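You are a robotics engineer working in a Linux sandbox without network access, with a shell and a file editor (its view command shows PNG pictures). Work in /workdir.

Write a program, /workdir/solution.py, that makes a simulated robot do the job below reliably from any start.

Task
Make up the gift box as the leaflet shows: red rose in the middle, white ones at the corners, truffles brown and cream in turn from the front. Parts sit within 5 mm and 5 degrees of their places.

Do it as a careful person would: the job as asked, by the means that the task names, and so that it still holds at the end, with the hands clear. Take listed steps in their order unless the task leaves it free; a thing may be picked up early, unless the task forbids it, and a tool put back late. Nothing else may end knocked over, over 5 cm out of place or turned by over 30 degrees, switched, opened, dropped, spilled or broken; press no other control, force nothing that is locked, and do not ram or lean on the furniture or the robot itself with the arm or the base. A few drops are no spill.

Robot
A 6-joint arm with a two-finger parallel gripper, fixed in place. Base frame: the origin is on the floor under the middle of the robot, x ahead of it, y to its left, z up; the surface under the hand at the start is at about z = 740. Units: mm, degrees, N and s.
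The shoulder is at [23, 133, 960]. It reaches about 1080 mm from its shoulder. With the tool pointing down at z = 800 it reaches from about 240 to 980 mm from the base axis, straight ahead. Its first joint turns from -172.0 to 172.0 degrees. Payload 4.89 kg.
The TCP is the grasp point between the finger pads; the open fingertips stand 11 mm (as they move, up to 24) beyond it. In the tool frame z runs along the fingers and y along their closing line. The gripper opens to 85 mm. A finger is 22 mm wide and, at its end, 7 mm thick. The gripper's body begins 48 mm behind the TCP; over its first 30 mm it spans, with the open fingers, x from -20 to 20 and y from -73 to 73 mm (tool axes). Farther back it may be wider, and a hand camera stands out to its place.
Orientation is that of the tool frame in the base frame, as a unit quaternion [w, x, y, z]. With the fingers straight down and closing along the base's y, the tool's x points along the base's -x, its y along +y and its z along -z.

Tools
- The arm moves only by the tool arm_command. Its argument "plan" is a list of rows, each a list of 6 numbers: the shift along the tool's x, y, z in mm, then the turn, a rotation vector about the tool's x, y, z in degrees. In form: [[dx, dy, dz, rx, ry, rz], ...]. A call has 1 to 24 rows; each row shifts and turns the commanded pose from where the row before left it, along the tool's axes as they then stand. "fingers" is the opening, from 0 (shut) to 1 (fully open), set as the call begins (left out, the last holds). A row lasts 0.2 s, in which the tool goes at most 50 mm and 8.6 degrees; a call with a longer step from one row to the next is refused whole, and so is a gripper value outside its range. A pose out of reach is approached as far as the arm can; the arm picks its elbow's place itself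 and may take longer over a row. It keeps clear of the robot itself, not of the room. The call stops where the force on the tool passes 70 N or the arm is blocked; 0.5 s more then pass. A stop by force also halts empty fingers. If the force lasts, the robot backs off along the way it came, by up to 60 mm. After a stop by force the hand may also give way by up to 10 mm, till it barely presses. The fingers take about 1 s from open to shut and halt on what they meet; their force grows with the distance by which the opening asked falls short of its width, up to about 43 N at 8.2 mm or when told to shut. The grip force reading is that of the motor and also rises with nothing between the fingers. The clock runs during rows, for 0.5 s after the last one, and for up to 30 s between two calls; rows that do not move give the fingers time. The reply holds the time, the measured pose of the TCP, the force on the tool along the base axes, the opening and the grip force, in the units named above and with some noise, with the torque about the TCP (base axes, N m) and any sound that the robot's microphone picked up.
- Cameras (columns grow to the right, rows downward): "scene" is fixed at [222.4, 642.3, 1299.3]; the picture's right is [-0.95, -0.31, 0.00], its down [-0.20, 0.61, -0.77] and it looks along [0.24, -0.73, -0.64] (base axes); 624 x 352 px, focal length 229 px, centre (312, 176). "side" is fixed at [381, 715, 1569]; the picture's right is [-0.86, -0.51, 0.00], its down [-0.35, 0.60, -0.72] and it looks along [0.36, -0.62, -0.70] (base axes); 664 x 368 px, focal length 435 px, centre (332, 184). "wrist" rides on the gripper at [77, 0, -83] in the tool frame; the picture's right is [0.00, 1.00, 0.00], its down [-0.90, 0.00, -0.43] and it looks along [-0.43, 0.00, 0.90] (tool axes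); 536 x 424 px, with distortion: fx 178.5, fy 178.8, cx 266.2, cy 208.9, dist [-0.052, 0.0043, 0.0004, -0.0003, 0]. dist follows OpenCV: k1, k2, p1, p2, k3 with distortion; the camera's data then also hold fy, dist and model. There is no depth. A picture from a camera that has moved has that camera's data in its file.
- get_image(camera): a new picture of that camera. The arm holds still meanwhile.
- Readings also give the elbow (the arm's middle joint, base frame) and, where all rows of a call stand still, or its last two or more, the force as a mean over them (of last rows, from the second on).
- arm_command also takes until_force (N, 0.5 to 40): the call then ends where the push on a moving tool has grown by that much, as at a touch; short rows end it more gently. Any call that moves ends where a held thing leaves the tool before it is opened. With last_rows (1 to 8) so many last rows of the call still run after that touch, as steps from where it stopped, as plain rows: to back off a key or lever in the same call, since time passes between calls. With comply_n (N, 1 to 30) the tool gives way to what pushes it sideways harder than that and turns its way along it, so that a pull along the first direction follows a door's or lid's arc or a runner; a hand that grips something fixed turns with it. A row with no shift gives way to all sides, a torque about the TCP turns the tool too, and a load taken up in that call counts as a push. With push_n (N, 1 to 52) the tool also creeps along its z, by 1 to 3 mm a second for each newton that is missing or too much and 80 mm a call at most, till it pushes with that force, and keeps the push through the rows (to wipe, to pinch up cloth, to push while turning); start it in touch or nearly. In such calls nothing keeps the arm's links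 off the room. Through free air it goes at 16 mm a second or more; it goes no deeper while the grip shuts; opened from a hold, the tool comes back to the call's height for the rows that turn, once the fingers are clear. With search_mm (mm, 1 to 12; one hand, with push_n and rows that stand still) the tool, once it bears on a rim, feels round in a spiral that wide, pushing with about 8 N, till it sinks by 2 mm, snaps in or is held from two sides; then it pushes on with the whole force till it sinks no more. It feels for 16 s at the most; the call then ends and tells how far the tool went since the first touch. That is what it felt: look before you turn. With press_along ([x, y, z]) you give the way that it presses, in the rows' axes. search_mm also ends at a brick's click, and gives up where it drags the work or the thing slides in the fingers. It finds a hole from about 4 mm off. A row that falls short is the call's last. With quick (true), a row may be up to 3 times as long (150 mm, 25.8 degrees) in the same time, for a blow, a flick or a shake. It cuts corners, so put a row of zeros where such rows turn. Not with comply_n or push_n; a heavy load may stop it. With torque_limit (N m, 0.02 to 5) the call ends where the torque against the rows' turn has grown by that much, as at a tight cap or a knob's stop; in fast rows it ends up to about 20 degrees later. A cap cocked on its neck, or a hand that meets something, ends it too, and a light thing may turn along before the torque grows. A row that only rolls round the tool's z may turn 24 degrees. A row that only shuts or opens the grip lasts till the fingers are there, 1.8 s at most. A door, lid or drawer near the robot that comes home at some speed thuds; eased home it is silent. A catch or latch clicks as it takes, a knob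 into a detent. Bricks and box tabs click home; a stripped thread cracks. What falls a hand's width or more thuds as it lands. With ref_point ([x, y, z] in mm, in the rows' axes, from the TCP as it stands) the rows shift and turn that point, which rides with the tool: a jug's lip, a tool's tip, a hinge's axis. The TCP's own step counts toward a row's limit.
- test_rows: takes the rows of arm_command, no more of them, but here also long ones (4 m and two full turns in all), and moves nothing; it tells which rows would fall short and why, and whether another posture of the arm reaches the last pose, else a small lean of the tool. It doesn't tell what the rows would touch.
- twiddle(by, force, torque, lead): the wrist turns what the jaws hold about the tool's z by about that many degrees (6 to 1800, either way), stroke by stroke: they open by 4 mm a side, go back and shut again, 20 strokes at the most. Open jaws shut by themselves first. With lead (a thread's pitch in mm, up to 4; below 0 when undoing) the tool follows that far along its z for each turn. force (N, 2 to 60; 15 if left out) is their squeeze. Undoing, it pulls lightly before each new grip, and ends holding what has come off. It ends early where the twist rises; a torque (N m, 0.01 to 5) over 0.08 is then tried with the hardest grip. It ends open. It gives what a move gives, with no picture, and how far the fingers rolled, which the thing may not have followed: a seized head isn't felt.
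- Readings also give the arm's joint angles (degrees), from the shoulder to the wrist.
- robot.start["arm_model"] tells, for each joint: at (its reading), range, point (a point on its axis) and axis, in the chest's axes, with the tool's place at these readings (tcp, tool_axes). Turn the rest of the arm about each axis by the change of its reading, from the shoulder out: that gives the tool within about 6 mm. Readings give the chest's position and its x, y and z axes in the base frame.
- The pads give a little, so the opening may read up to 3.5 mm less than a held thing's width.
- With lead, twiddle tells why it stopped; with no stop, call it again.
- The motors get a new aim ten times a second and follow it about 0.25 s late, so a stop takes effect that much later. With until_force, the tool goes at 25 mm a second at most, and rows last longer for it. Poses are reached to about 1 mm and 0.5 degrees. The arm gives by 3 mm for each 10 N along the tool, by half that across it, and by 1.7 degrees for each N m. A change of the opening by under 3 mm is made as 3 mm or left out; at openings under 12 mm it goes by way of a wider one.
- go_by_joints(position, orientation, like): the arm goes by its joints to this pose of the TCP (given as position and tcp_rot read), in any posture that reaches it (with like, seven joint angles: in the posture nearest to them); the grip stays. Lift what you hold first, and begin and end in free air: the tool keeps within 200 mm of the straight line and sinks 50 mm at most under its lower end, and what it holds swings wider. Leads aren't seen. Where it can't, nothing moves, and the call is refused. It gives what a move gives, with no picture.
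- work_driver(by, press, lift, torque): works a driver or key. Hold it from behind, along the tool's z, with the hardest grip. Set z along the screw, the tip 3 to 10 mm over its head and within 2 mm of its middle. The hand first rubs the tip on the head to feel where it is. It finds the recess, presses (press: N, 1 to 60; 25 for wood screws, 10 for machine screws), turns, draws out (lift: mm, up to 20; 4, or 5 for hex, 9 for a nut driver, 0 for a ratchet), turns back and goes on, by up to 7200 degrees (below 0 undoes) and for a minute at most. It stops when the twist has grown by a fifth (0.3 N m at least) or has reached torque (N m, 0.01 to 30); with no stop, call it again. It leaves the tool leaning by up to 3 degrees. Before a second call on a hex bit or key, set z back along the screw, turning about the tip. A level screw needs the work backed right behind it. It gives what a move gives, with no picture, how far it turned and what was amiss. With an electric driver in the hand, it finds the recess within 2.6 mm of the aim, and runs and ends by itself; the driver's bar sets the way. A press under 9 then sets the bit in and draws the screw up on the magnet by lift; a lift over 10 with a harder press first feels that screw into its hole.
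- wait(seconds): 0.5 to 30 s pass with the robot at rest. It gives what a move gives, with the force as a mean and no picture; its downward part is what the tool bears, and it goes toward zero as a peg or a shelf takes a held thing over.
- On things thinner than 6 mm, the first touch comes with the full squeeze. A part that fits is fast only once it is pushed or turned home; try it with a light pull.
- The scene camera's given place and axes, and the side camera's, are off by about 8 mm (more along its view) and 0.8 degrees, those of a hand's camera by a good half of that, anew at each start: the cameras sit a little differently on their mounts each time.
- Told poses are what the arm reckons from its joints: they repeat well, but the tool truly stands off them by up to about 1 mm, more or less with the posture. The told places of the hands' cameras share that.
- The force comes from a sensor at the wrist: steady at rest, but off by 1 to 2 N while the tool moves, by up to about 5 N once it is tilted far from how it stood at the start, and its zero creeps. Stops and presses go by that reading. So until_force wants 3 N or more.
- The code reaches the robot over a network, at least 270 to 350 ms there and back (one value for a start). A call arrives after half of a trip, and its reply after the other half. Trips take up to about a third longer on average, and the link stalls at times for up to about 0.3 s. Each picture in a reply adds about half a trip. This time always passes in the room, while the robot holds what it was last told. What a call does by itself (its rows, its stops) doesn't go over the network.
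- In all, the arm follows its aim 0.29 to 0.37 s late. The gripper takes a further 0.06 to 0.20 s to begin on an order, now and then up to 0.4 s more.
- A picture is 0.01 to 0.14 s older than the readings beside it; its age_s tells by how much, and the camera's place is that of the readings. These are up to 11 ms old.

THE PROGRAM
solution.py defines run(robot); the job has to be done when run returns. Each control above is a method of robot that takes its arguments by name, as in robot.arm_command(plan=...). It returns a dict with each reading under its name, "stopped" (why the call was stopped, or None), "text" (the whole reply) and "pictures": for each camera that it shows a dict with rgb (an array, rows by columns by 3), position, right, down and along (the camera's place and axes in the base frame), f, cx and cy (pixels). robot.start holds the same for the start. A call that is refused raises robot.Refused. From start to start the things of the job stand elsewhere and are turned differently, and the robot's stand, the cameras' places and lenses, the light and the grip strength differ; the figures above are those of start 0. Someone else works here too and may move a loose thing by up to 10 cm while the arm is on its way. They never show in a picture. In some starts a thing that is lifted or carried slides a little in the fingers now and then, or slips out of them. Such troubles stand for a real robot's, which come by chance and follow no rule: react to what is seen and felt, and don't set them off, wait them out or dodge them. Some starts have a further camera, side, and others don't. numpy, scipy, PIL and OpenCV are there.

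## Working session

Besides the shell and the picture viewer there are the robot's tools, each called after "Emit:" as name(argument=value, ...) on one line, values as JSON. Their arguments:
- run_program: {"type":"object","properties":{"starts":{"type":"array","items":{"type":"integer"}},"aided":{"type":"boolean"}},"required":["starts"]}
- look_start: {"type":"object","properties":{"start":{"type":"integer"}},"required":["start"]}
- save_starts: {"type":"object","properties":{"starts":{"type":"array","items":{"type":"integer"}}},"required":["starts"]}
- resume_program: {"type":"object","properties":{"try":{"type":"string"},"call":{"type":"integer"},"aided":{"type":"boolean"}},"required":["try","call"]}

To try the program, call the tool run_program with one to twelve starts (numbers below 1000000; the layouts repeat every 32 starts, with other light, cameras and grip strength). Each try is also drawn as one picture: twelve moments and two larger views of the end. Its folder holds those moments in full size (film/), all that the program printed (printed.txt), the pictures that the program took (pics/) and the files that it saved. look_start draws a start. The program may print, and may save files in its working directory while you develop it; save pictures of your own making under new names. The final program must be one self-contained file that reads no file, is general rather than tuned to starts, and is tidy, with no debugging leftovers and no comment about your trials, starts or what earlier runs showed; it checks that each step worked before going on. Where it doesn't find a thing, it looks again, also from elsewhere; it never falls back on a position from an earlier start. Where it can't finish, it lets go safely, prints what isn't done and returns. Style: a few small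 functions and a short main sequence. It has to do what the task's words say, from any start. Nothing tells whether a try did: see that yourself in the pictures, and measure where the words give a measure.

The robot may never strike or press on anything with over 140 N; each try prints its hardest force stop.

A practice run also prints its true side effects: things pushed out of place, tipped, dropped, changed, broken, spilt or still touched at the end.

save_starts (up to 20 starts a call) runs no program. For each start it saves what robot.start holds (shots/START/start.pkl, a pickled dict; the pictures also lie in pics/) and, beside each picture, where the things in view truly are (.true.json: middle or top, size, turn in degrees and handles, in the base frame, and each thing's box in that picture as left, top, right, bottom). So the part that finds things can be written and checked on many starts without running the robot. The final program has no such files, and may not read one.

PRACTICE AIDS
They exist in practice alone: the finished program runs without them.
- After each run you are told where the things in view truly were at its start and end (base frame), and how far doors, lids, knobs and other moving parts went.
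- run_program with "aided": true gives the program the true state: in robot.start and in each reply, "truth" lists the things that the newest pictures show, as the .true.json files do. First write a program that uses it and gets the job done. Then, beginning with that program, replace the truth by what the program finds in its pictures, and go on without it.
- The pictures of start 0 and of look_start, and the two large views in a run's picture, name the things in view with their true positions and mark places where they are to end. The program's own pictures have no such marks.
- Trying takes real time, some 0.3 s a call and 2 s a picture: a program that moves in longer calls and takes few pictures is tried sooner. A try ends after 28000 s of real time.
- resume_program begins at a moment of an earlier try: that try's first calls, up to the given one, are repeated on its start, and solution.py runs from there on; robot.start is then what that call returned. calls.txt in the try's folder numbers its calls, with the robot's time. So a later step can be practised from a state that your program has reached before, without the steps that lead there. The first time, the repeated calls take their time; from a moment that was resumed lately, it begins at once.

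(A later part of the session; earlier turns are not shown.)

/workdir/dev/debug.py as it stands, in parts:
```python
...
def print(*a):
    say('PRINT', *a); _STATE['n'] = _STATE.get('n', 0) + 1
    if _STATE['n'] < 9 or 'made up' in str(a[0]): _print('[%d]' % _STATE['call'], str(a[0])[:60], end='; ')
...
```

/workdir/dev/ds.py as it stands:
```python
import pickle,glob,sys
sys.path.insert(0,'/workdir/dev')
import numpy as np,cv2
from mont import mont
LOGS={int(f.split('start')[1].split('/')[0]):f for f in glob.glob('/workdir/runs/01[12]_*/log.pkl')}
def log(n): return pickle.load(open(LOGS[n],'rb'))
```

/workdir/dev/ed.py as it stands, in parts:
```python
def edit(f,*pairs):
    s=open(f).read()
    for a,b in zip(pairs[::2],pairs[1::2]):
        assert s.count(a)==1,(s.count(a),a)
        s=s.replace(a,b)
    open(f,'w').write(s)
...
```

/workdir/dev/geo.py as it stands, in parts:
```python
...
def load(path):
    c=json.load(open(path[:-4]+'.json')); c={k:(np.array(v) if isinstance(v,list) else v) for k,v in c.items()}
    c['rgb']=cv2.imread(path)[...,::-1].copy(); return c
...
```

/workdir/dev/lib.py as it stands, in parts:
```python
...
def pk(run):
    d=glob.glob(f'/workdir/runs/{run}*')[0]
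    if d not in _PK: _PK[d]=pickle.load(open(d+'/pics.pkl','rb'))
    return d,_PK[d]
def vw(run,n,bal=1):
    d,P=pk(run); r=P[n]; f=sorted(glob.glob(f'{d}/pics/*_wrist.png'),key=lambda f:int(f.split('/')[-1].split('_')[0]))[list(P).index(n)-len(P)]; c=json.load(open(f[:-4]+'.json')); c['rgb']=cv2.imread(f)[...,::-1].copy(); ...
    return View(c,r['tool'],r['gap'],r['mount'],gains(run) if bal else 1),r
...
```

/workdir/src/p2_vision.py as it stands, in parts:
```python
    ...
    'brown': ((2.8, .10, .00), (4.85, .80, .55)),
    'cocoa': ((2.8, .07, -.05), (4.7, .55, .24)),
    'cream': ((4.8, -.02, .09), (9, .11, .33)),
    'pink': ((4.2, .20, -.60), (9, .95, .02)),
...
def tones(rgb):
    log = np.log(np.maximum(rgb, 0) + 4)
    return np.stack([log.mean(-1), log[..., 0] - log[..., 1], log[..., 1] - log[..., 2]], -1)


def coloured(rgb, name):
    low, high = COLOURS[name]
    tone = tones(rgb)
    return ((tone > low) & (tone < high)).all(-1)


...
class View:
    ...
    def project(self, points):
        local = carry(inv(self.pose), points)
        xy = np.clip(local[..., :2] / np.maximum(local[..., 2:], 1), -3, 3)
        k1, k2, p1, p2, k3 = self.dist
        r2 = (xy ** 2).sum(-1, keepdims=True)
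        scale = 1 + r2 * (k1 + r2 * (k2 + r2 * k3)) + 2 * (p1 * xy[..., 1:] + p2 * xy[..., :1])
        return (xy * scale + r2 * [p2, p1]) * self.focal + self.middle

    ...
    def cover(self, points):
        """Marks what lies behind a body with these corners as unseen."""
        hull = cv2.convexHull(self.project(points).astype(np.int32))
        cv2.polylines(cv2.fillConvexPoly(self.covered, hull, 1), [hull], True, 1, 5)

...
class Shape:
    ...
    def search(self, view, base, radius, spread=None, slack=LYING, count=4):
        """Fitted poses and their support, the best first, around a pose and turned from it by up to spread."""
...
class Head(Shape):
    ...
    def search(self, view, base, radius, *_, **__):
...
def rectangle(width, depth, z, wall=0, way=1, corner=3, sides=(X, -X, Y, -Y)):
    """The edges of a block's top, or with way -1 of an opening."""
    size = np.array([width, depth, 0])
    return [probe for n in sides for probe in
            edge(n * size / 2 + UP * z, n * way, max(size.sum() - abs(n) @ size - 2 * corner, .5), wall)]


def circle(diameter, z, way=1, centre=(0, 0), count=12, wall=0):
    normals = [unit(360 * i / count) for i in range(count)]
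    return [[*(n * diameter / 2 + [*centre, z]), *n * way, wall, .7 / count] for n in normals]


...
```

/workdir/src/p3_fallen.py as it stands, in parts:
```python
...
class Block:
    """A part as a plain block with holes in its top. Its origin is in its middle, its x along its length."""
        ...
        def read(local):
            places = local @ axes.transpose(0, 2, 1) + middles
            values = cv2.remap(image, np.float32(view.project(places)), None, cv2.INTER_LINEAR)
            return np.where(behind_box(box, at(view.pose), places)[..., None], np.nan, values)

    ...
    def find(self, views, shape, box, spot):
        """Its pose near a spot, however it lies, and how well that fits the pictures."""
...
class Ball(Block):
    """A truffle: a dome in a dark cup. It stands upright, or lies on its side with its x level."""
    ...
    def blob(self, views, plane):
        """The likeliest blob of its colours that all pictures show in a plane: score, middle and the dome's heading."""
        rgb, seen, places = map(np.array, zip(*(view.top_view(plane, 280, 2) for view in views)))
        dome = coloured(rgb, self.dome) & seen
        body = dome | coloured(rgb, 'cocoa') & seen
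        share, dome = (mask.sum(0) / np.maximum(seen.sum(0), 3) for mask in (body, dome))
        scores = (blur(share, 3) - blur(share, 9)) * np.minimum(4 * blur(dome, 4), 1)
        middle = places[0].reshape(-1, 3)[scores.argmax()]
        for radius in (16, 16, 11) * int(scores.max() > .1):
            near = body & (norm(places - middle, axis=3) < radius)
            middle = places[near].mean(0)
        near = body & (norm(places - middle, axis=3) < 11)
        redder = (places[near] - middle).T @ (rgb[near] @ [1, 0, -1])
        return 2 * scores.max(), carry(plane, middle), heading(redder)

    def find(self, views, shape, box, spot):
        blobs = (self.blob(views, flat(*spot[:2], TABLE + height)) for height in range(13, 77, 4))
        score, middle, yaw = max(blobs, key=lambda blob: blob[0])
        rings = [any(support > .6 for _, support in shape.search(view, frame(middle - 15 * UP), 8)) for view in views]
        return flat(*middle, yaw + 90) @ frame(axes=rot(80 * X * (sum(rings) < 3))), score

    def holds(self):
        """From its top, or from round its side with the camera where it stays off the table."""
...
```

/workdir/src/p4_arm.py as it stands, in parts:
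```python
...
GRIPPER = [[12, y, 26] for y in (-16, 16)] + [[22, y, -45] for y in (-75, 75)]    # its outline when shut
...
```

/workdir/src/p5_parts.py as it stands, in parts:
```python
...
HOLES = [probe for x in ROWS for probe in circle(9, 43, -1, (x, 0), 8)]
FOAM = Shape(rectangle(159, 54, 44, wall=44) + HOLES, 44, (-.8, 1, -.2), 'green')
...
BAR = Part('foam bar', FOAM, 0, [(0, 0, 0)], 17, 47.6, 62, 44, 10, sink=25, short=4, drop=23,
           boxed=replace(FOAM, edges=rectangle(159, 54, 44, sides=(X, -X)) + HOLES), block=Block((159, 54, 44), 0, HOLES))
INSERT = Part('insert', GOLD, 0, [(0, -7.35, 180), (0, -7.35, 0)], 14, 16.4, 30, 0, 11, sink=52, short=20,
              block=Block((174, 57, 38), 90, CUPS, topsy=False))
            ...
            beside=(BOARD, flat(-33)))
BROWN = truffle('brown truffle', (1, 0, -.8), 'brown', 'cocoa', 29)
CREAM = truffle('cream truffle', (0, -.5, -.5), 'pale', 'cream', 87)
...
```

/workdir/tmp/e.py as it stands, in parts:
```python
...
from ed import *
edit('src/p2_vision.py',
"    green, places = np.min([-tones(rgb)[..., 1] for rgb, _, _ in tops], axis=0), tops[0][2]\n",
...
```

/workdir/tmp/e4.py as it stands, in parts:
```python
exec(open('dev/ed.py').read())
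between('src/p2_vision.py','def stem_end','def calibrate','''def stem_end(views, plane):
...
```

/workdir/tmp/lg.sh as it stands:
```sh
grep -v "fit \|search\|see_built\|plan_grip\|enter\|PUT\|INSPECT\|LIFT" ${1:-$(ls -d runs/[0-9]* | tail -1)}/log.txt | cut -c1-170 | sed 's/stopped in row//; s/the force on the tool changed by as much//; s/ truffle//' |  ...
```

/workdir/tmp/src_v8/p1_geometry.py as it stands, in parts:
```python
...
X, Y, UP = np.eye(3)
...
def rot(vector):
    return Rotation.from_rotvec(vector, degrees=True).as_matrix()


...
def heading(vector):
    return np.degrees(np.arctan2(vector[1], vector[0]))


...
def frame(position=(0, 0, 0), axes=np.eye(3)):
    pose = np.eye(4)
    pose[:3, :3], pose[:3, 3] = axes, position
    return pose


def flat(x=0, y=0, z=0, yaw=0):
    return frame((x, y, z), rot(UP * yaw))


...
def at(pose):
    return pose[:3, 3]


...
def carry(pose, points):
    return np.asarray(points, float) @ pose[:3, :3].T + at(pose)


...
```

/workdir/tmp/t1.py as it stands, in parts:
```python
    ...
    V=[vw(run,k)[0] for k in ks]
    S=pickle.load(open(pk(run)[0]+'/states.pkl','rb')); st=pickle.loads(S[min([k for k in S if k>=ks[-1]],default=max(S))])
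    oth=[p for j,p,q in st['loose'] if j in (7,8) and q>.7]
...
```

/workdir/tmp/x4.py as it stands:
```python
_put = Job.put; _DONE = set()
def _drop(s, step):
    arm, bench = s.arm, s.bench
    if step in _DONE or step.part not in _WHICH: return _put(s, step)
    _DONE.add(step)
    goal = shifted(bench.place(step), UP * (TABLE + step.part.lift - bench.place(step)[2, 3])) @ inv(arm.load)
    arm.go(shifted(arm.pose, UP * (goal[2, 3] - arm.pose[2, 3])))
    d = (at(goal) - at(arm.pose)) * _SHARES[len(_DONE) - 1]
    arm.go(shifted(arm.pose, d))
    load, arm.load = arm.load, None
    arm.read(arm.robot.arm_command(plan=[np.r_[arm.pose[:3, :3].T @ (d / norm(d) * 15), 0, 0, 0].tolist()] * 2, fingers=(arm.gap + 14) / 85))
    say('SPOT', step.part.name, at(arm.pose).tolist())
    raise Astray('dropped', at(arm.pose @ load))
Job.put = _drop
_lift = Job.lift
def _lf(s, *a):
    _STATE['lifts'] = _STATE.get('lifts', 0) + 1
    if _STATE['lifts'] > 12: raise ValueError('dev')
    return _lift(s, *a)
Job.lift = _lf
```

```bash
cd /workdir && cat dev/ed.py && python3 - <<'E'
exec(open('dev/ed.py').read())
edit('src/p3_fallen.py', """        rings = [any(support > .6 for _, support in shape.search(view, frame(middle - 15 * UP), 8)) for view in views]
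        return flat(*middle, yaw + 90) @ frame(axes=rot(80 * X * (sum(rings) < 3))), score
""", """        rings = [any(support > .6 for _, support in shape.search(view, frame(middle - 15 * UP), 8)) for view in views]
        upright = sum(rings) > 2
        return flat(*middle, yaw + 90) @ frame(axes=rot(X * (0 if upright else 80))), score + upright
""")
edit('src/p3_fallen.py', """The likeliest blob of its colours that all pictures show in a plane: score, middle and the dome's heading.""", """The likeliest blob of its colours that the pictures show in a plane: score, middle, the dome's heading.""")
E
awk 'length>120{print FILENAME": "FNR}' src/*.py
./build.sh "RES(058_start311,166)" "$(cat tmp/x4.py)" "_WHICH=(BROWN,CREAM); _SHARES=(.3,.55,.2,.93); _LAST=10"
```

```text
def edit(f,*pairs):
    s=open(f).read()
    for a,b in zip(pairs[::2],pairs[1::2]):
        assert s.count(a)==1,(s.count(a),a)
        s=s.replace(a,b)
    open(f,'w').write(s)
def between(f,a,b,new):
    s=open(f).read(); i=s.index(a); j=s.index(b,i+1) if b else len(s); open(f,'w').write(s[:i]+new+s[j:])
src/p5_parts.py: 79
1561 solution.py
```

Emit:
resume_program(try="058_start311", call=166)

```text
start 311: the program ran to its end; ended at 873 s after 217 calls; force stops 0; side effects: none; picture: runs/066_start311/film.png
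truly, at the start (base frame, mm): wooden gift box middle [797.0, 65.0, 770.0], turned -85.0 degrees; plywood divider middle [645.0, -17.0, 771.0], turned 7.0 degrees; plastic liner middle [656.0, -210.0, 758.0], turned -88.0 degrees; foam bar middle [844.0, -143.0, 762.0], turned -4.0 degrees; foam bar middle [882.0, -268.0, 762.0], turned -9.0 degrees; foam bar middle [838.0, -408.0, 762.0], turned 79.0 degrees; short rose middle [788.0, 438.0, 795.0], turned -91.0 degrees; short rose middle [864.0, 439.0, 795.0], turned -51.0 degrees; short rose middle [709.0, 290.0, 795.0], turned -11.0 degrees; short rose middle [783.0, 289.0, 795.0], turned 29.0 degrees; short rose middle [861.0, 284.0, 795.0], turned 69.0 degrees; short rose middle [709.0, 440.0, 795.0], turned 109.0 degrees; short rose middle [860.0, 361.0, 795.0], turned 149.0 degrees; short rose middle [709.0, 364.0, 795.0], turned -171.0 degrees; short rose middle [785.0, 362.0, 795.0], turned -131.0 degrees; truffle insert middle [659.0, -366.0, 765.0], turned -79.0 degrees
truly, at the end (base frame, mm): wooden gift box middle [797.0, 65.0, 770.0], turned -85.0 degrees; plywood divider middle [801.0, 9.0, 773.0], turned 95.0 degrees; plastic liner middle [793.0, 103.0, 766.0], turned -84.0 degrees; foam bar middle [739.0, 97.0, 774.0], turned 95.0 degrees; foam bar middle [849.0, 108.0, 774.0], turned 96.0 degrees; foam bar middle [794.0, 103.0, 774.0], turned 96.0 degrees; short rose middle [788.0, 438.0, 795.0], turned -91.0 degrees; short rose middle [864.0, 439.0, 795.0], turned -51.0 degrees; short rose middle [709.0, 290.0, 795.0], turned -11.0 degrees; short rose middle [783.0, 289.0, 795.0], turned 29.0 degrees; short rose middle [861.0, 284.0, 795.0], turned 69.0 degrees; short rose middle [709.0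, 440.0, 795.0], turned 109.0 degrees; short rose middle [860.0, 361.0, 795.0], turned 149.0 degrees; short rose middle [709.0, 364.0, 795.0], turned -171.0 degrees; short rose middle [785.0, 362.0, 795.0], turned -131.0 degrees; truffle insert middle [806.0, -31.0, 773.0], turned -85.0 degrees
[15] brown truffle: dropped; [60] brown truffle: the fallen brown truffle is not in sight; [172] brown truffle: the fallen brown truffle is not in sight; [216] brown truffle: the fallen brown truffle is not in sight; [216] Stopped, because the brown truffle could not be put in its p;
```

```bash
cd /workdir && bash tmp/lg.sh runs/066_start311 90
```

```text
[0 0s] INSTALL brown
[11 412s]    grip 21.0 -> 26.0 f10.7 F[0.8, -1.0, 1.4]
[15 419s]    STOP   [654.5, 177.7, 897.0] [-0.1, -0.4, 0.5] [0.06, 0.01, 0.01] 40.0
[15 419s] SPOT brown [652.9756835122745, 178.65129813716405, 897.1355059684217]
[15 419s] PRINT brown: dropped
[60 515s] PRINT brown: the fallen brown truffle is not in sight
[94 588s]   hunt brown [653.  178.8 859.6] -> (622.2 488.4 757.0 y22.3 t80.0) []
[94 588s]   stands_ready brown (622.2 488.4 757.0 y22.3 t80.0) -> False 
[98 606s]    grip 21.0 -> 25.6 f11.8 F[0.4, -0.8, 1.5]
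[99 608s] SET_DOWN brown
[99 608s]    lean goal (669.6 -207.0 835.6 y-177.4 t55.0) tw -26
[102 622s]    STOP  24:    [670.8, -208.3, 769.9] [0.3, -1.1, 0.0] [0.02, 0.2, -0.05] 25.6
[118 650s]   hunt brown [ 654.  -208.1  759.4] -> (639.1 -206.0 753.0 y-72.3 t80.0) []
[118 650s]   stands_ready brown (639.1 -206.0 753.0 y-72.3 t80.0) -> False 
[122 667s]    grip 21.0 -> 26.0 f12.1 F[0.1, -0.8, 0.4]
[123 669s] SET_DOWN brown
[123 669s]    lean goal (669.4 -207.0 834.7 y-177.4 t55.0) tw -26
[126 680s]    STOP  2:  a  [670.3, -208.3, 763.8] [-0.3, -1.8, -1.1] [0.07, 0.15, -0.13] 26.0
[172 774s] PRINT brown: the fallen brown truffle is not in sight
[216 867s] PRINT brown: the fallen brown truffle is not in sight
[216 867s] PRINT Stopped, because the brown could not be put in its place. Not done: brown truffle, cream truffle, brown truffle, cream truffle, card, red rose, w
[217 873s] END real 297 s
```

View /workdir/runs/066_start311/film.png

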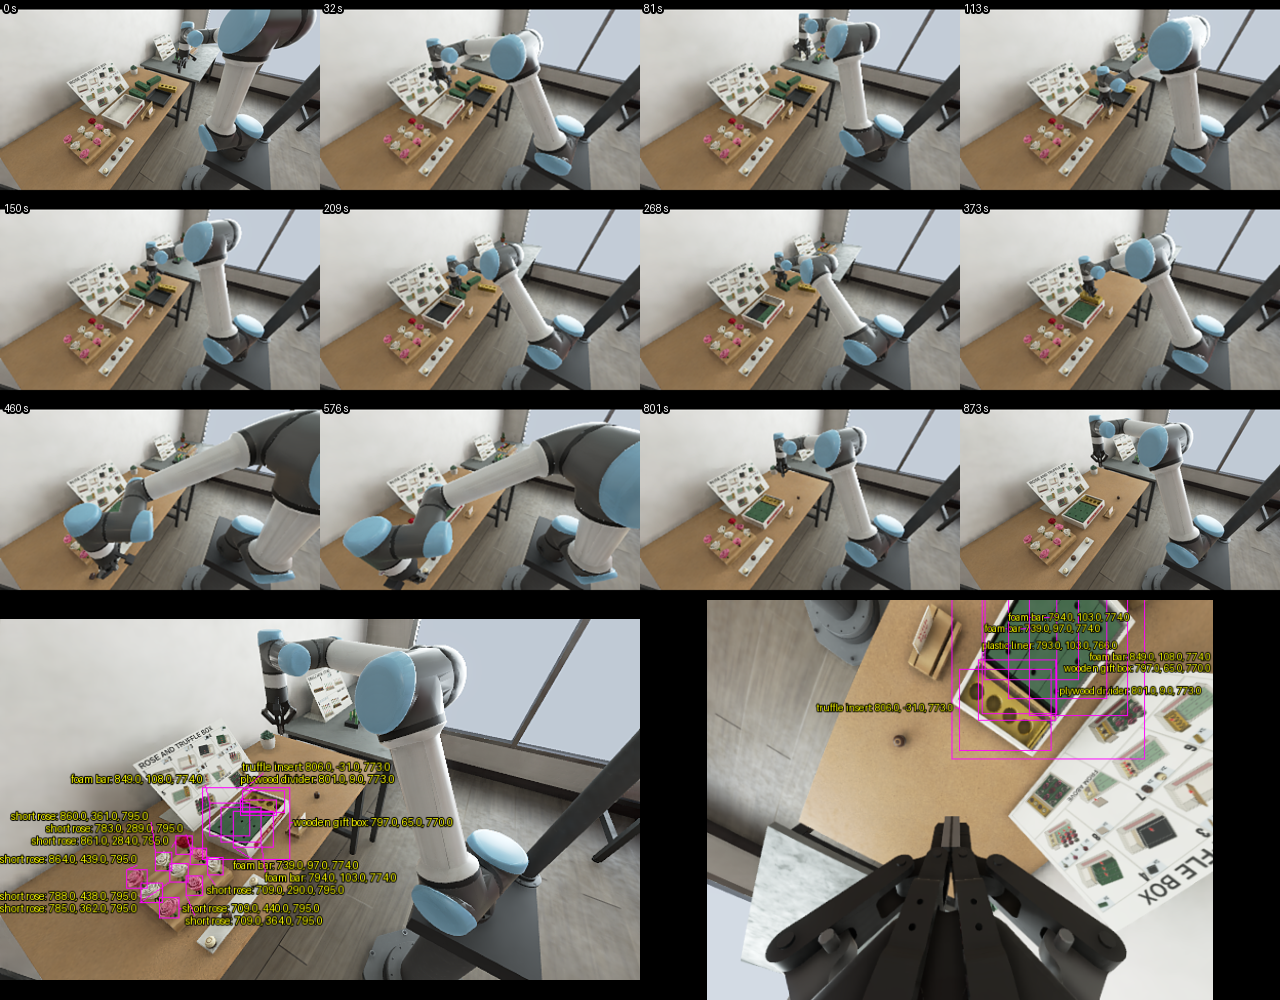

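```bash
cd /workdir && cat > tmp/t3.py <<'E'
exec(open('dev/lib.py').read())
CASES=[('065_start310',26,[609,300,753]),('065_start310',181,[648,-250,753]),('066_start311',94,[622,488,753]),('066_start311',118,[639,-206,753]),('066_start311',142,[655,-208,753]),('060_start301',11,[496,126,753]),('065_start310',156,[768,21,809])]
rows=[]
for run,last,p in CASES:
    d,P=pk(run); ks=sorted(P)
    V=[vw(run,k)[0] for k in [k for k in ks if k<=last][-5:]]
    ims=[]
    for v in V[1:4]:
        u=v.project(np.array(p,float)); c=cv2.getRectSubPix(v.rgb,(45,45),tuple(u)); t=tones(c)
        ch=[c[...,::-1], np.dstack([(t[...,0]-3.5)*130]*3), np.dstack([(t[...,1]-.6*t[...,2]+.05)*1000]*3)]
        ims+=[cv2.resize(x.clip(0,255).astype(np.uint8),None,fx=3,fy=3,interpolation=0) for x in ch]
        m=t[...,0]<np.percentile(t[...,0],6); print(run,last,'dark',t[m].mean(0),t[m].std(0),'round',t[:3].reshape(-1,3).mean(0))
    rows.append(np.hstack(ims))
cv2.imwrite('tmp/v.png',np.vstack(rows))
E
python3 tmp/t3.py
```

```text
065_start310 26 dark [4.11 0.27 0.21] [0.14 0.07 0.06] round [5.21 0.04 0.1 ]
065_start310 26 dark [4.27 0.25 0.22] [0.08 0.03 0.05] round [5.26 0.   0.06]
065_start310 26 dark [4.13 0.21 0.16] [0.08 0.1  0.08] round [ 5.38 -0.01  0.02]
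065_start310 181 dark [4.3  0.28 0.25] [0.09 0.04 0.04] round [5.07 0.17 0.29]
065_start310 181 dark [4.18 0.28 0.25] [0.08 0.03 0.04] round [4.95 0.17 0.29]
065_start310 181 dark [4.06 0.33 0.28] [0.12 0.05 0.04] round [4.93 0.18 0.3 ]
066_start311 94 dark [3.83 0.27 0.22] [0.08 0.04 0.06] round [4.91 0.15 0.23]
066_start311 94 dark [4.02 0.24 0.16] [0.05 0.04 0.05] round [4.66 0.2  0.29]
066_start311 94 dark [4.04 0.28 0.18] [0.04 0.04 0.06] round [4.86 0.17 0.28]
066_start311 118 dark [4.28 0.22 0.15] [0.08 0.05 0.07] round [5.05 0.18 0.31]
066_start311 118 dark [4.17 0.26 0.19] [0.09 0.07 0.08] round [5.11 0.18 0.29]
066_start311 118 dark [4.14 0.25 0.19] [0.09 0.07 0.09] round [4.98 0.19 0.32]
066_start311 142 dark [4.32 0.3  0.31] [0.11 0.04 0.05] round [5.02 0.18 0.32]
066_start311 142 dark [4.28 0.29 0.32] [0.17 0.05 0.04] round [5.06 0.17 0.3 ]
066_start311 142 dark [4.19 0.32 0.33] [0.17 0.05 0.05] round [5.02 0.18 0.32]
060_start301 11 dark [4.22 0.2  0.13] [0.06 0.04 0.04] round [4.89 0.15 0.24]
060_start301 11 dark [4.28 0.23 0.17] [0.06 0.07 0.06] round [4.85 0.09 0.18]
060_start301 11 dark [4.27 0.27 0.17] [0.06 0.08 0.08] round [4.86 0.15 0.25]
065_start310 156 dark [ 3.14 -0.18  0.31] [0.31 0.28 0.11] round [4.23 0.03 0.4 ]
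065_start310 156 dark [ 2.7  -0.03  0.43] [0.24 0.31 0.13] round [ 4.16 -0.11  0.3 ]
065_start310 156 dark [2.9  0.04 0.32] [0.19 0.19 0.15] round [ 4.33 -0.37  0.26]
```

View /workdir/tmp/v.png

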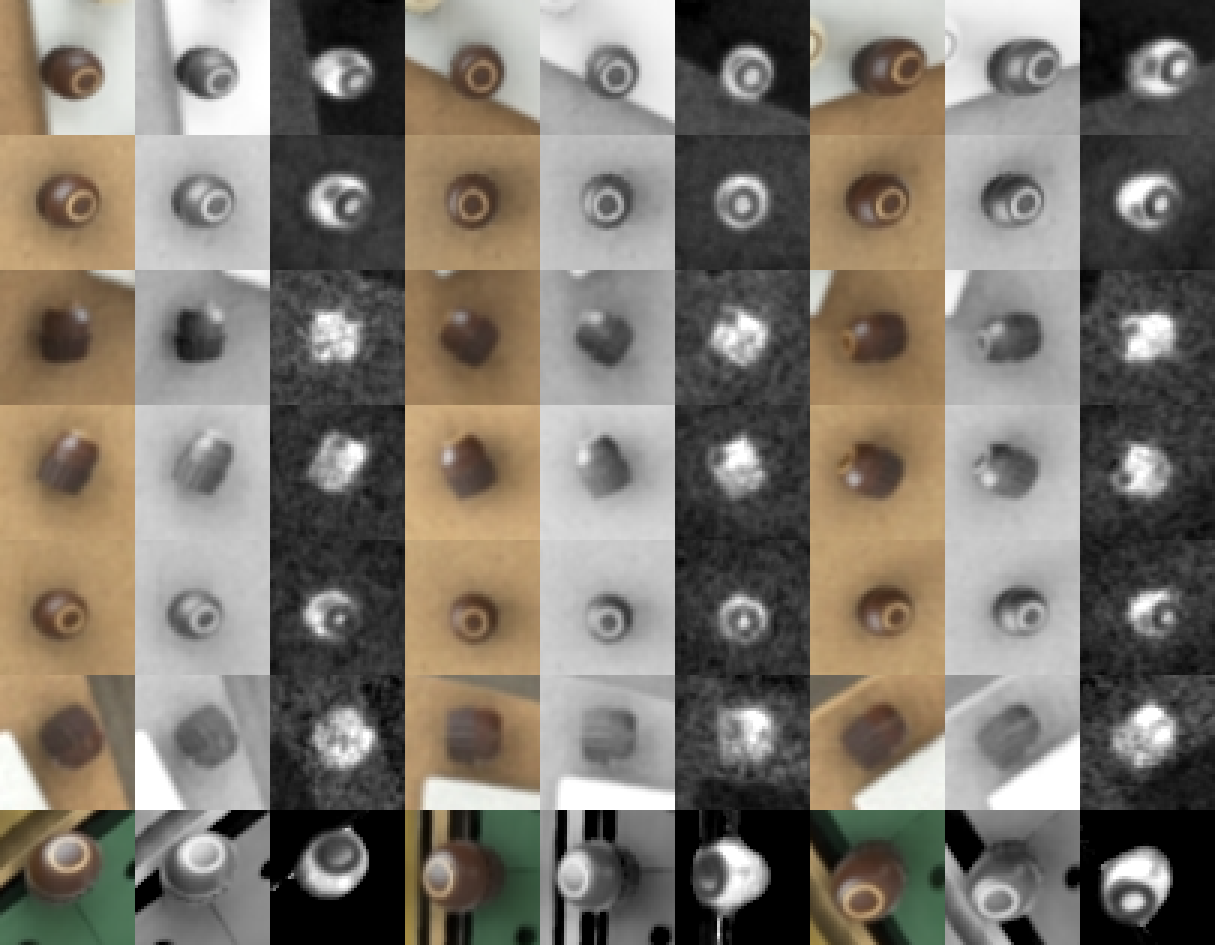

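```bash
cd /workdir && python3 - <<'E'
exec(open('dev/ed.py').read())
edit('src/p3_fallen.py', """        dome = coloured(rgb, self.dome) & seen
        body = dome | coloured(rgb, 'cocoa') & seen
""", """        dark = seen & coloured(rgb, 'brown') & (tones(rgb) @ [0, 1, -.6] > .07)     # redder than the table's shadows
        dome = dark if self.dome == 'brown' else seen & coloured(rgb, self.dome)
        body = dome | dark
""")
edit('src/p2_vision.py', "    'cocoa': ((2.8, .07, -.05), (4.7, .55, .24)),\n", "")
edit('src/p5_parts.py', "'brown', 'cocoa', 29", "'brown', 'brown', 29",
 """           boxed=replace(FOAM, edges=rectangle(159, 54, 44, sides=(X, -X)) + HOLES), block=Block((159, 54, 44), 0, HOLES))""",
 """           boxed=replace(FOAM, edges=rectangle(159, 54, 44, sides=(X, -X)) + HOLES),
           block=Block((159, 54, 44), 0, HOLES))""")
E
sed -i "s/'cocoa'/'brown'/g" tmp/t1.py
cat > tmp/t2.py <<'E'
exec(open('dev/lib.py').read())
CASES=[('065_start310',26,[618,250,859],'brown'),('065_start310',79,[722,37,859],'cream'),('065_start310',102,[649,-256,760],'cream'),('065_start310',156,[784,5,760],'brown'),('065_start310',181,[648,-256,753],'brown'),('065_start310',191,[560,-470,753],'brown'),
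('066_start311',30,[653,179,760],'brown'),('066_start311',40,[590,400,760],'brown'),('066_start311',50,[710,-40,760],'brown'),('066_start311',94,[622,488,753],'brown'),('066_start311',118,[654,-208,753],'brown'),('066_start311',142,[655,-208,753],'brown')]
rows=[]
for run,last,spot,dome in CASES:
    d,P=pk(run); ks=sorted(P)
    S=pickle.load(open(d+'/states.pkl','rb')); st=pickle.loads(S[max([k for k in S if k<=last])])
    V=[vw(run,k)[0] for k in [k for k in ks if k<=last][-5:]]
    B=Ball(dome)
    L=[pickle.loads(S[k]) for k in sorted(S)]
    oth=[p for j,p,q in st['loose'] if j in (7,8) and q>.7]+[st['box']@p for j,p in st['built'].items() if j>5]
    for v in V:
        v.cover(carry(v.tool,GRIPPER))
        for p in oth: v.cover(carry(p@B.middle,B.corners))
    m,s=B.find(V,BROWN.shape if dome=='brown' else CREAM.shape,P[ks[-1]]['box'],np.array(spot,float)); print(run,last,at(m),m[:3,2],round(s,2))
    ims=[]
    for v in V[1:4]:
        u=v.project(at(m)); c=cv2.getRectSubPix(v.rgb,(45,45),tuple(u)); im=cv2.resize(c[...,::-1].clip(0,255).astype(np.uint8),None,fx=3,fy=3,interpolation=cv2.INTER_CUBIC)
        w=(v.project(carry(m,UP*15))-u)*3+67; cv2.line(im,(67,67),tuple(w.astype(int)),(255,255,0)); cv2.circle(im,(67,67),2,(0,0,255),-1); ims.append(im)
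    rows.append(np.hstack(ims))
cv2.imwrite('tmp/w.png',np.vstack([np.hstack(rows[i:i+2]) for i in range(0,len(rows),2)]))
E
python3 tmp/t1.py; python3 tmp/t2.py
```

```text
brown [492.73 128.56 753.  ] [-0.4   0.9   0.17] 1.25 3.8
brown [650.37 162.46 753.  ] [0. 0. 1.] 1.98 3.9
cream [642.33 410.3  761.  ] [0.9  0.39 0.17] 1.1 4.4
brown [771.72  56.88 809.  ] [-0.16  0.97  0.17] 1.28 4.0
cream [761.76 153.04 813.  ] [0. 0. 1.] 2.12 4.2
065_start310 26 [614.6  299.84 753.  ] [0. 0. 1.] 1.98
065_start310 79 [786.57  60.83 813.  ] [-0.88  0.44  0.17] 1.01
065_start310 102 [ 656.1  -260.02  761.  ] [0. 0. 1.] 2.25
065_start310 156 [766.66  19.88 809.  ] [-0.1  -0.98  0.17] 1.12
065_start310 181 [ 647.31 -249.13  753.  ] [0. 0. 1.] 1.9
065_start310 191 [ 648.26 -246.69  753.  ] [-0.8   0.58  0.17] 1.19
066_start311 30 [620.64 452.24 785.  ] [0.91 0.38 0.17] 0.5
066_start311 40 [580. 680. 769.] [-0.   -0.98  0.17] 0.15
066_start311 50 [ 430. -320.  753.] [ 0.98 -0.    0.17] 0.0
066_start311 94 [623.46 488.63 753.  ] [ 0.53 -0.83  0.17] 1.29
066_start311 118 [ 636.33 -205.71  753.  ] [-0.98  0.05  0.17] 1.24
066_start311 142 [ 658.23 -208.5   753.  ] [0. 0. 1.] 1.84
```

View /workdir/tmp/w.png

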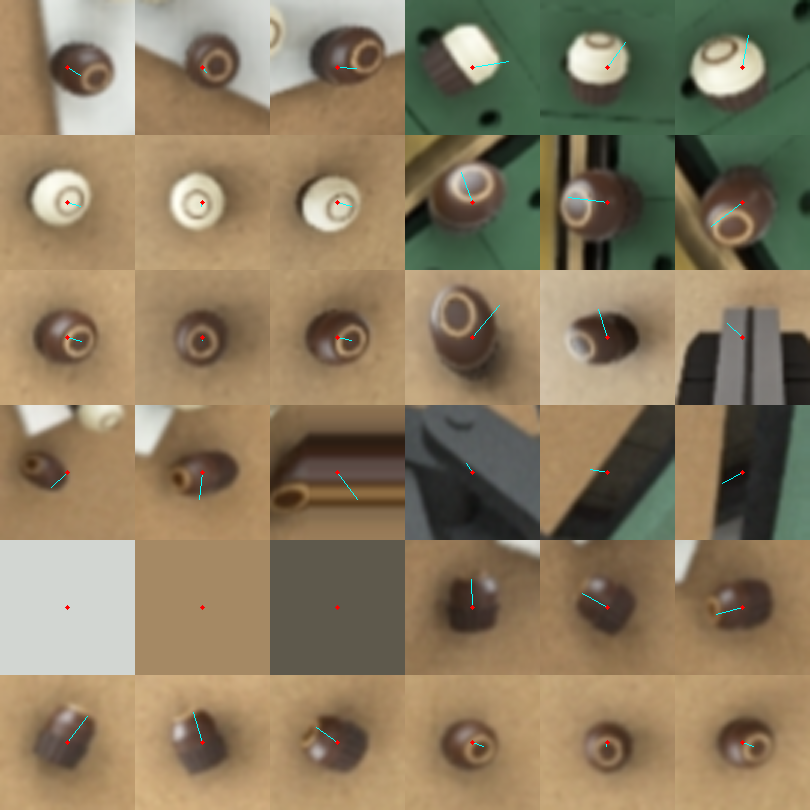

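```bash
cd /workdir && sed -i 's/return 2 \* scores.max(), carry/return 3 * scores.max(), carry/' src/p3_fallen.py && ./build.sh "RES(058_start311,166)" "$(cat tmp/x4.py)" "_WHICH=(BROWN,CREAM); _SHARES=(.3,.55,.2,.93); _LAST=10"
```

```text
1562 solution.py
```

Emit:
resume_program(try="058_start311", call=166)

```text
start 311: the program ran to its end; ended at 997 s after 281 calls; force stops 0; side effects: gift rose7 broken; picture: runs/067_start311/film.png
truly, at the start (base frame, mm): wooden gift box middle [797.0, 65.0, 770.0], turned -85.0 degrees; plywood divider middle [645.0, -17.0, 771.0], turned 7.0 degrees; plastic liner middle [656.0, -210.0, 758.0], turned -88.0 degrees; foam bar middle [844.0, -143.0, 762.0], turned -4.0 degrees; foam bar middle [882.0, -268.0, 762.0], turned -9.0 degrees; foam bar middle [838.0, -408.0, 762.0], turned 79.0 degrees; short rose middle [788.0, 438.0, 795.0], turned -91.0 degrees; short rose middle [864.0, 439.0, 795.0], turned -51.0 degrees; short rose middle [709.0, 290.0, 795.0], turned -11.0 degrees; short rose middle [783.0, 289.0, 795.0], turned 29.0 degrees; short rose middle [861.0, 284.0, 795.0], turned 69.0 degrees; short rose middle [709.0, 440.0, 795.0], turned 109.0 degrees; short rose middle [860.0, 361.0, 795.0], turned 149.0 degrees; short rose middle [709.0, 364.0, 795.0], turned -171.0 degrees; short rose middle [785.0, 362.0, 795.0], turned -131.0 degrees; truffle insert middle [659.0, -366.0, 765.0], turned -79.0 degrees
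truly, at the end (base frame, mm): wooden gift box middle [797.0, 65.0, 770.0], turned -85.0 degrees; plywood divider middle [801.0, 9.0, 773.0], turned 95.0 degrees; plastic liner middle [793.0, 103.0, 766.0], turned -84.0 degrees; foam bar middle [739.0, 97.0, 774.0], turned 95.0 degrees; foam bar middle [849.0, 108.0, 774.0], turned 96.0 degrees; foam bar middle [794.0, 103.0, 774.0], turned 96.0 degrees; short rose middle [789.0, 448.0, 795.0], turned -94.0 degrees; short rose middle [863.0, 445.0, 795.0], turned -54.0 degrees; short rose middle [703.0, 303.0, 795.0], turned -21.0 degrees; short rose middle [774.0, 297.0, 795.0], turned 27.0 degrees; short rose middle [855.0, 289.0, 795.0], turned 66.0 degrees; short rose middle [709.0, 451.0, 795.0], turned 106.0 degrees; short rose middle [856.0, 366.0, 795.0], turned 146.0 degrees; short rose middle [707.0, 383.0, 794.0], turned -144.0 degrees; short rose middle [783.0, 370.0, 795.0], turned -133.0 degrees; truffle insert middle [806.0, -31.0, 773.0], turned -85.0 degrees
[14] brown truffle: dropped; [44] brown truffle: the grip missed the fallen brown truffle; [65] brown truffle: the grip missed the fallen brown truffle; [85] brown truffle: the grip missed the fallen brown truffle; [105] brown truffle: the grip missed the fallen brown truffle; [127] brown truffle: the grip missed the fallen brown truffle; [148] brown truffle: the grip missed the fallen brown truffle; [169] brown truffle: the grip missed the fallen brown truffle; elf.retrieve(step, middle)
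  File "solution.py", line 1356, in retrieve
    self.lift(step.part, middle)
    ~~~~~~~~~^^^^^^^^^^^^^^^^^^^
  File "solution.py", line 1559, in _lf
    if _STATE['lifts'] > 12: raise ValueError('dev')
                             ^^^^^^^^^^^^^^^^^^^^^^^
ValueError: dev
```

```bash
cd /workdir && bash tmp/lg.sh "" 90
```

```text
[0 0s] INSTALL brown
[10 410s]    grip 21.0 -> 26.0 f10.0 F[1.0, -0.9, 0.8]
[14 418s]    STOP   [654.4, 178.8, 897.5] [0.4, -0.6, -0.1] [0.08, 0.07, 0.01] 40.0
[14 418s] SPOT brown [652.8767834628622, 179.75448237428645, 897.6405132112799]
[14 418s] PRINT brown: dropped
[38 464s]   hunt brown [652.8 179.9 860.1] -> (663.5 330.3 761.0 y-26.2 t80.0) []
[38 464s]   stands_ready brown (663.5 330.3 761.0 y-26.2 t80.0) -> False 
[39 470s]    lean goal (643.5 289.7 806.3 y63.8 t45.0) tw 116
[41 478s]    STOP  9:  a  [651.3, 302.1, 791.7] [0.2, 2.2, 1.4] [-0.22, 0.12, 0.06] 46.4
[44 482s] PRINT brown: the grip missed the fallen brown truffle
[59 510s]   hunt brown [663.5 330.3 761. ] -> (664.9 331.6 761.0 y-59.5 t80.0) []
[59 510s]   stands_ready brown (664.9 331.6 761.0 y-59.5 t80.0) -> False 
[60 517s]    lean goal (637.3 315.4 816.4 y-149.5 t30.0) tw -17
[62 524s]    STOP  12:    [652.2, 322.4, 789.4] [0.4, 0.3, 1.0] [-0.04, 0.12, 0.03] 46.4
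[65 528s] PRINT brown: the grip missed the fallen brown truffle
[79 555s]   hunt brown [664.9 331.6 761. ] -> (665.6 332.1 757.0 y-52.4 t80.0) []
[79 555s]   stands_ready brown (665.6 332.1 757.0 y-52.4 t80.0) -> False 
[80 561s]    lean goal (640.2 312.5 812.4 y-142.4 t30.0) tw -26
[82 568s]    STOP  11:    [651.5, 319.8, 789.8] [-0.3, 0.5, 1.8] [-0.09, 0.07, 0.02] 46.0
[85 572s] PRINT brown: the grip missed the fallen brown truffle
[99 598s]   hunt brown [665.6 332.1 757. ] -> (665.4 331.8 761.0 y-8.9 t80.0) []
[99 598s]   stands_ready brown (665.4 331.8 761.0 y-8.9 t80.0) -> False 
[100 605s]    lean goal (658.4 287.1 806.3 y81.1 t45.0) tw 97
[102 612s]    STOP  6:  a  [661.1, 292.6, 799.0] [0.5, 1.1, 0.4] [-0.09, 0.04, 0.08] 46.4
[105 616s] PRINT brown: the grip missed the fallen brown truffle
[120 644s]   hunt brown [665.4 331.8 761. ] -> (665.6 331.8 761.0 y-42.1 t80.0) []
[120 644s]   stands_ready brown (665.6 331.8 761.0 y-42.1 t80.0) -> False 
[121 650s]    lean goal (635.2 298.3 806.3 y47.9 t45.0) tw 137
[124 660s]    STOP  11:    [650.0, 311.5, 787.8] [-0.2, 2.1, 1.7] [-0.34, 0.11, -0.11] 46.4
[127 664s] PRINT brown: the grip missed the fallen brown truffle
[142 694s]   hunt brown [665.6 331.8 761. ] -> (665.6 331.4 761.0 y-18.5 t80.0) []
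[142 694s]   stands_ready brown (665.6 331.4 761.0 y-18.5 t80.0) -> False 
[143 700s]    lean goal (651.2 288.5 806.3 y71.5 t45.0) tw 108
[145 708s]    STOP  6:  a  [655.1, 294.5, 798.8] [0.9, 2.5, 0.6] [-0.31, 0.1, 0.03] 46.0
[148 712s] PRINT brown: the grip missed the fallen brown truffle
[163 740s]   hunt brown [665.6 331.4 761. ] -> (665.3 331.6 761.0 y-24.5 t80.0) []
[163 740s]   stands_ready brown (665.3 331.6 761.0 y-24.5 t80.0) -> False 
[164 746s]    lean goal (678.6 360.7 816.4 y-114.5 t30.0) tw -40
[166 753s]    STOP  2:  a  [682.5, 357.0, 818.4] [2.6, -6.5, 4.3] [0.32, -0.05, -0.26] 50.0
[168 755s]    grip 46.0 -> 48.8 f3.1 F[2.3, -7.8, 6.0]
[169 757s] PRINT brown: the grip missed the fallen brown truffle
[183 784s]   hunt brown [665.3 331.6 761. ] -> (660.9 327.4 757.0 y-1.9 t80.0) []
[183 784s]   stands_ready brown (660.9 327.4 757.0 y-1.9 t80.0) -> False 
[184 791s]    lean goal (659.4 282.2 802.3 y88.1 t45.0) tw 90
[186 797s]    STOP  4:  a  [660.8, 284.5, 799.1] [0.5, 2.4, 0.6] [-0.27, 0.04, 0.08] 46.4
[189 801s] PRINT brown: the grip missed the fallen brown truffle
[204 830s]   hunt brown [660.9 327.4 757. ] -> (659.7 327.7 761.0 y-55.1 t80.0) []
[204 830s]   stands_ready brown (659.7 327.7 761.0 y-55.1 t80.0) -> False 
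[205 836s]    lean goal (633.4 309.4 816.4 y-145.1 t30.0) tw -23
[207 844s]    STOP  12:    [646.6, 317.0, 790.4] [0.2, 0.4, 0.7] [-0.08, 0.09, 0.0] 46.0
[210 848s] PRINT brown: the grip missed the fallen brown truffle
[224 873s]   hunt brown [659.7 327.7 761. ] -> (659.5 328.0 761.0 y-47.7 t80.0) []
[224 873s]   stands_ready brown (659.5 328.0 761.0 y-47.7 t80.0) -> False 
[225 879s]    lean goal (635.8 306.5 816.4 y-137.7 t30.0) tw -32
[227 887s]    STOP  12:    [647.8, 315.7, 792.2] [0.2, 1.3, 1.8] [-0.21, 0.14, -0.02] 46.0
[230 891s] PRINT brown: the grip missed the fallen brown truffle
[244 916s]   hunt brown [659.5 328.  761. ] -> (659.6 328.3 757.0 y-49.4 t80.0) []
[244 916s]   stands_ready brown (659.6 328.3 757.0 y-49.4 t80.0) -> False 
[245 922s]    lean goal (635.3 307.5 812.4 y-139.4 t30.0) tw -30
[247 930s]    STOP  11:    [645.9, 314.2, 790.5] [0.2, 1.5, 2.5] [-0.27, 0.17, -0.05] 45.6
[250 933s] PRINT brown: the grip missed the fallen brown truffle
[264 959s]   hunt brown [659.6 328.3 757. ] -> (659.8 328.1 761.0 y-22.8 t80.0) []
[264 959s]   stands_ready brown (659.8 328.1 761.0 y-22.8 t80.0) -> False 
[265 965s]    lean goal (677.3 369.8 806.3 y-112.8 t45.0) tw -38
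[266 970s] PRINT brown: the arm fell short of its goal
[267 972s] PRINT brown: the arm fell short of its goal
[281 997s]   hunt brown [659.6 328.3 757. ] -> (659.5 328.6 757.0 y-27.7 t80.0) []
[281 997s]   stands_ready brown (659.5 328.6 757.0 y-27.7 t80.0) -> False 
[281 997s] Traceback (most recent call last):
  File "solution.py", line 1534, in run
    try: _run(_Robot(robot))
         ~~~~^^^^^^^^^^^^^^^
  File "solution.py", line 1409, in run
    if not job.install(job.todo[0]):
           ~~~~~~~~~~~^^^^^^^^^^^^^
  File "solution.py", line 1519, in _inst
    try: return _ins(s, step)
                ~~~~^^^^^^^^^
  File "solution.py", line 1466, in g
    r = f(s, *a, **k)
  File "solution.py", line 1378, in install
    spot = self.retrieve(step, middle)
  File "solution.py", line 1356, in retrieve
    self.lift(step.part, middle)
    ~~~~~~~~~^^^^^^^^^^^^^^^^^^^
  File "solution.py", line 1559, in _lf
    if _STATE['lifts'] > 12: raise ValueError('dev')
                             ^^^^^^^^^^^^^^^^^^^^^^^
ValueError: dev
```

```bash
cd /workdir && cat > tmp/t3.py <<'E'
exec(open('dev/lib.py').read())
run='067_start311'; d,P=pk(run); ks=[k for k in sorted(P) if k<=38][-5:]
ims=[]
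for k in (ks[0],ks[1],ks[4]):
    v=vw(run,k)[0]; s=4
    im=cv2.resize(v.rgb[...,::-1].clip(0,255).astype(np.uint8),None,fx=s,fy=s,interpolation=cv2.INTER_CUBIC)
    for z,col in ((740,(255,0,0)),(770,(0,255,255))):
        pts=v.project(np.array([[675,256,z],[675,474,z],[895,474,z],[895,256,z]],float))
        for p in v.project(np.array([[675,y,z] for y in range(256,475,10)]+[[x,256,z] for x in range(675,895,10)],float)): cv2.circle(im,tuple(((p+.5)*s).astype(int)),2,col,-1)
    u=v.project(np.array([690,340,760.]))*s
    ims.append(cv2.getRectSubPix(im,(520,620),tuple(u)))
cv2.imwrite('tmp/v.png',np.hstack(ims))
E
python3 tmp/t3.py
```

```text
(no output)
```

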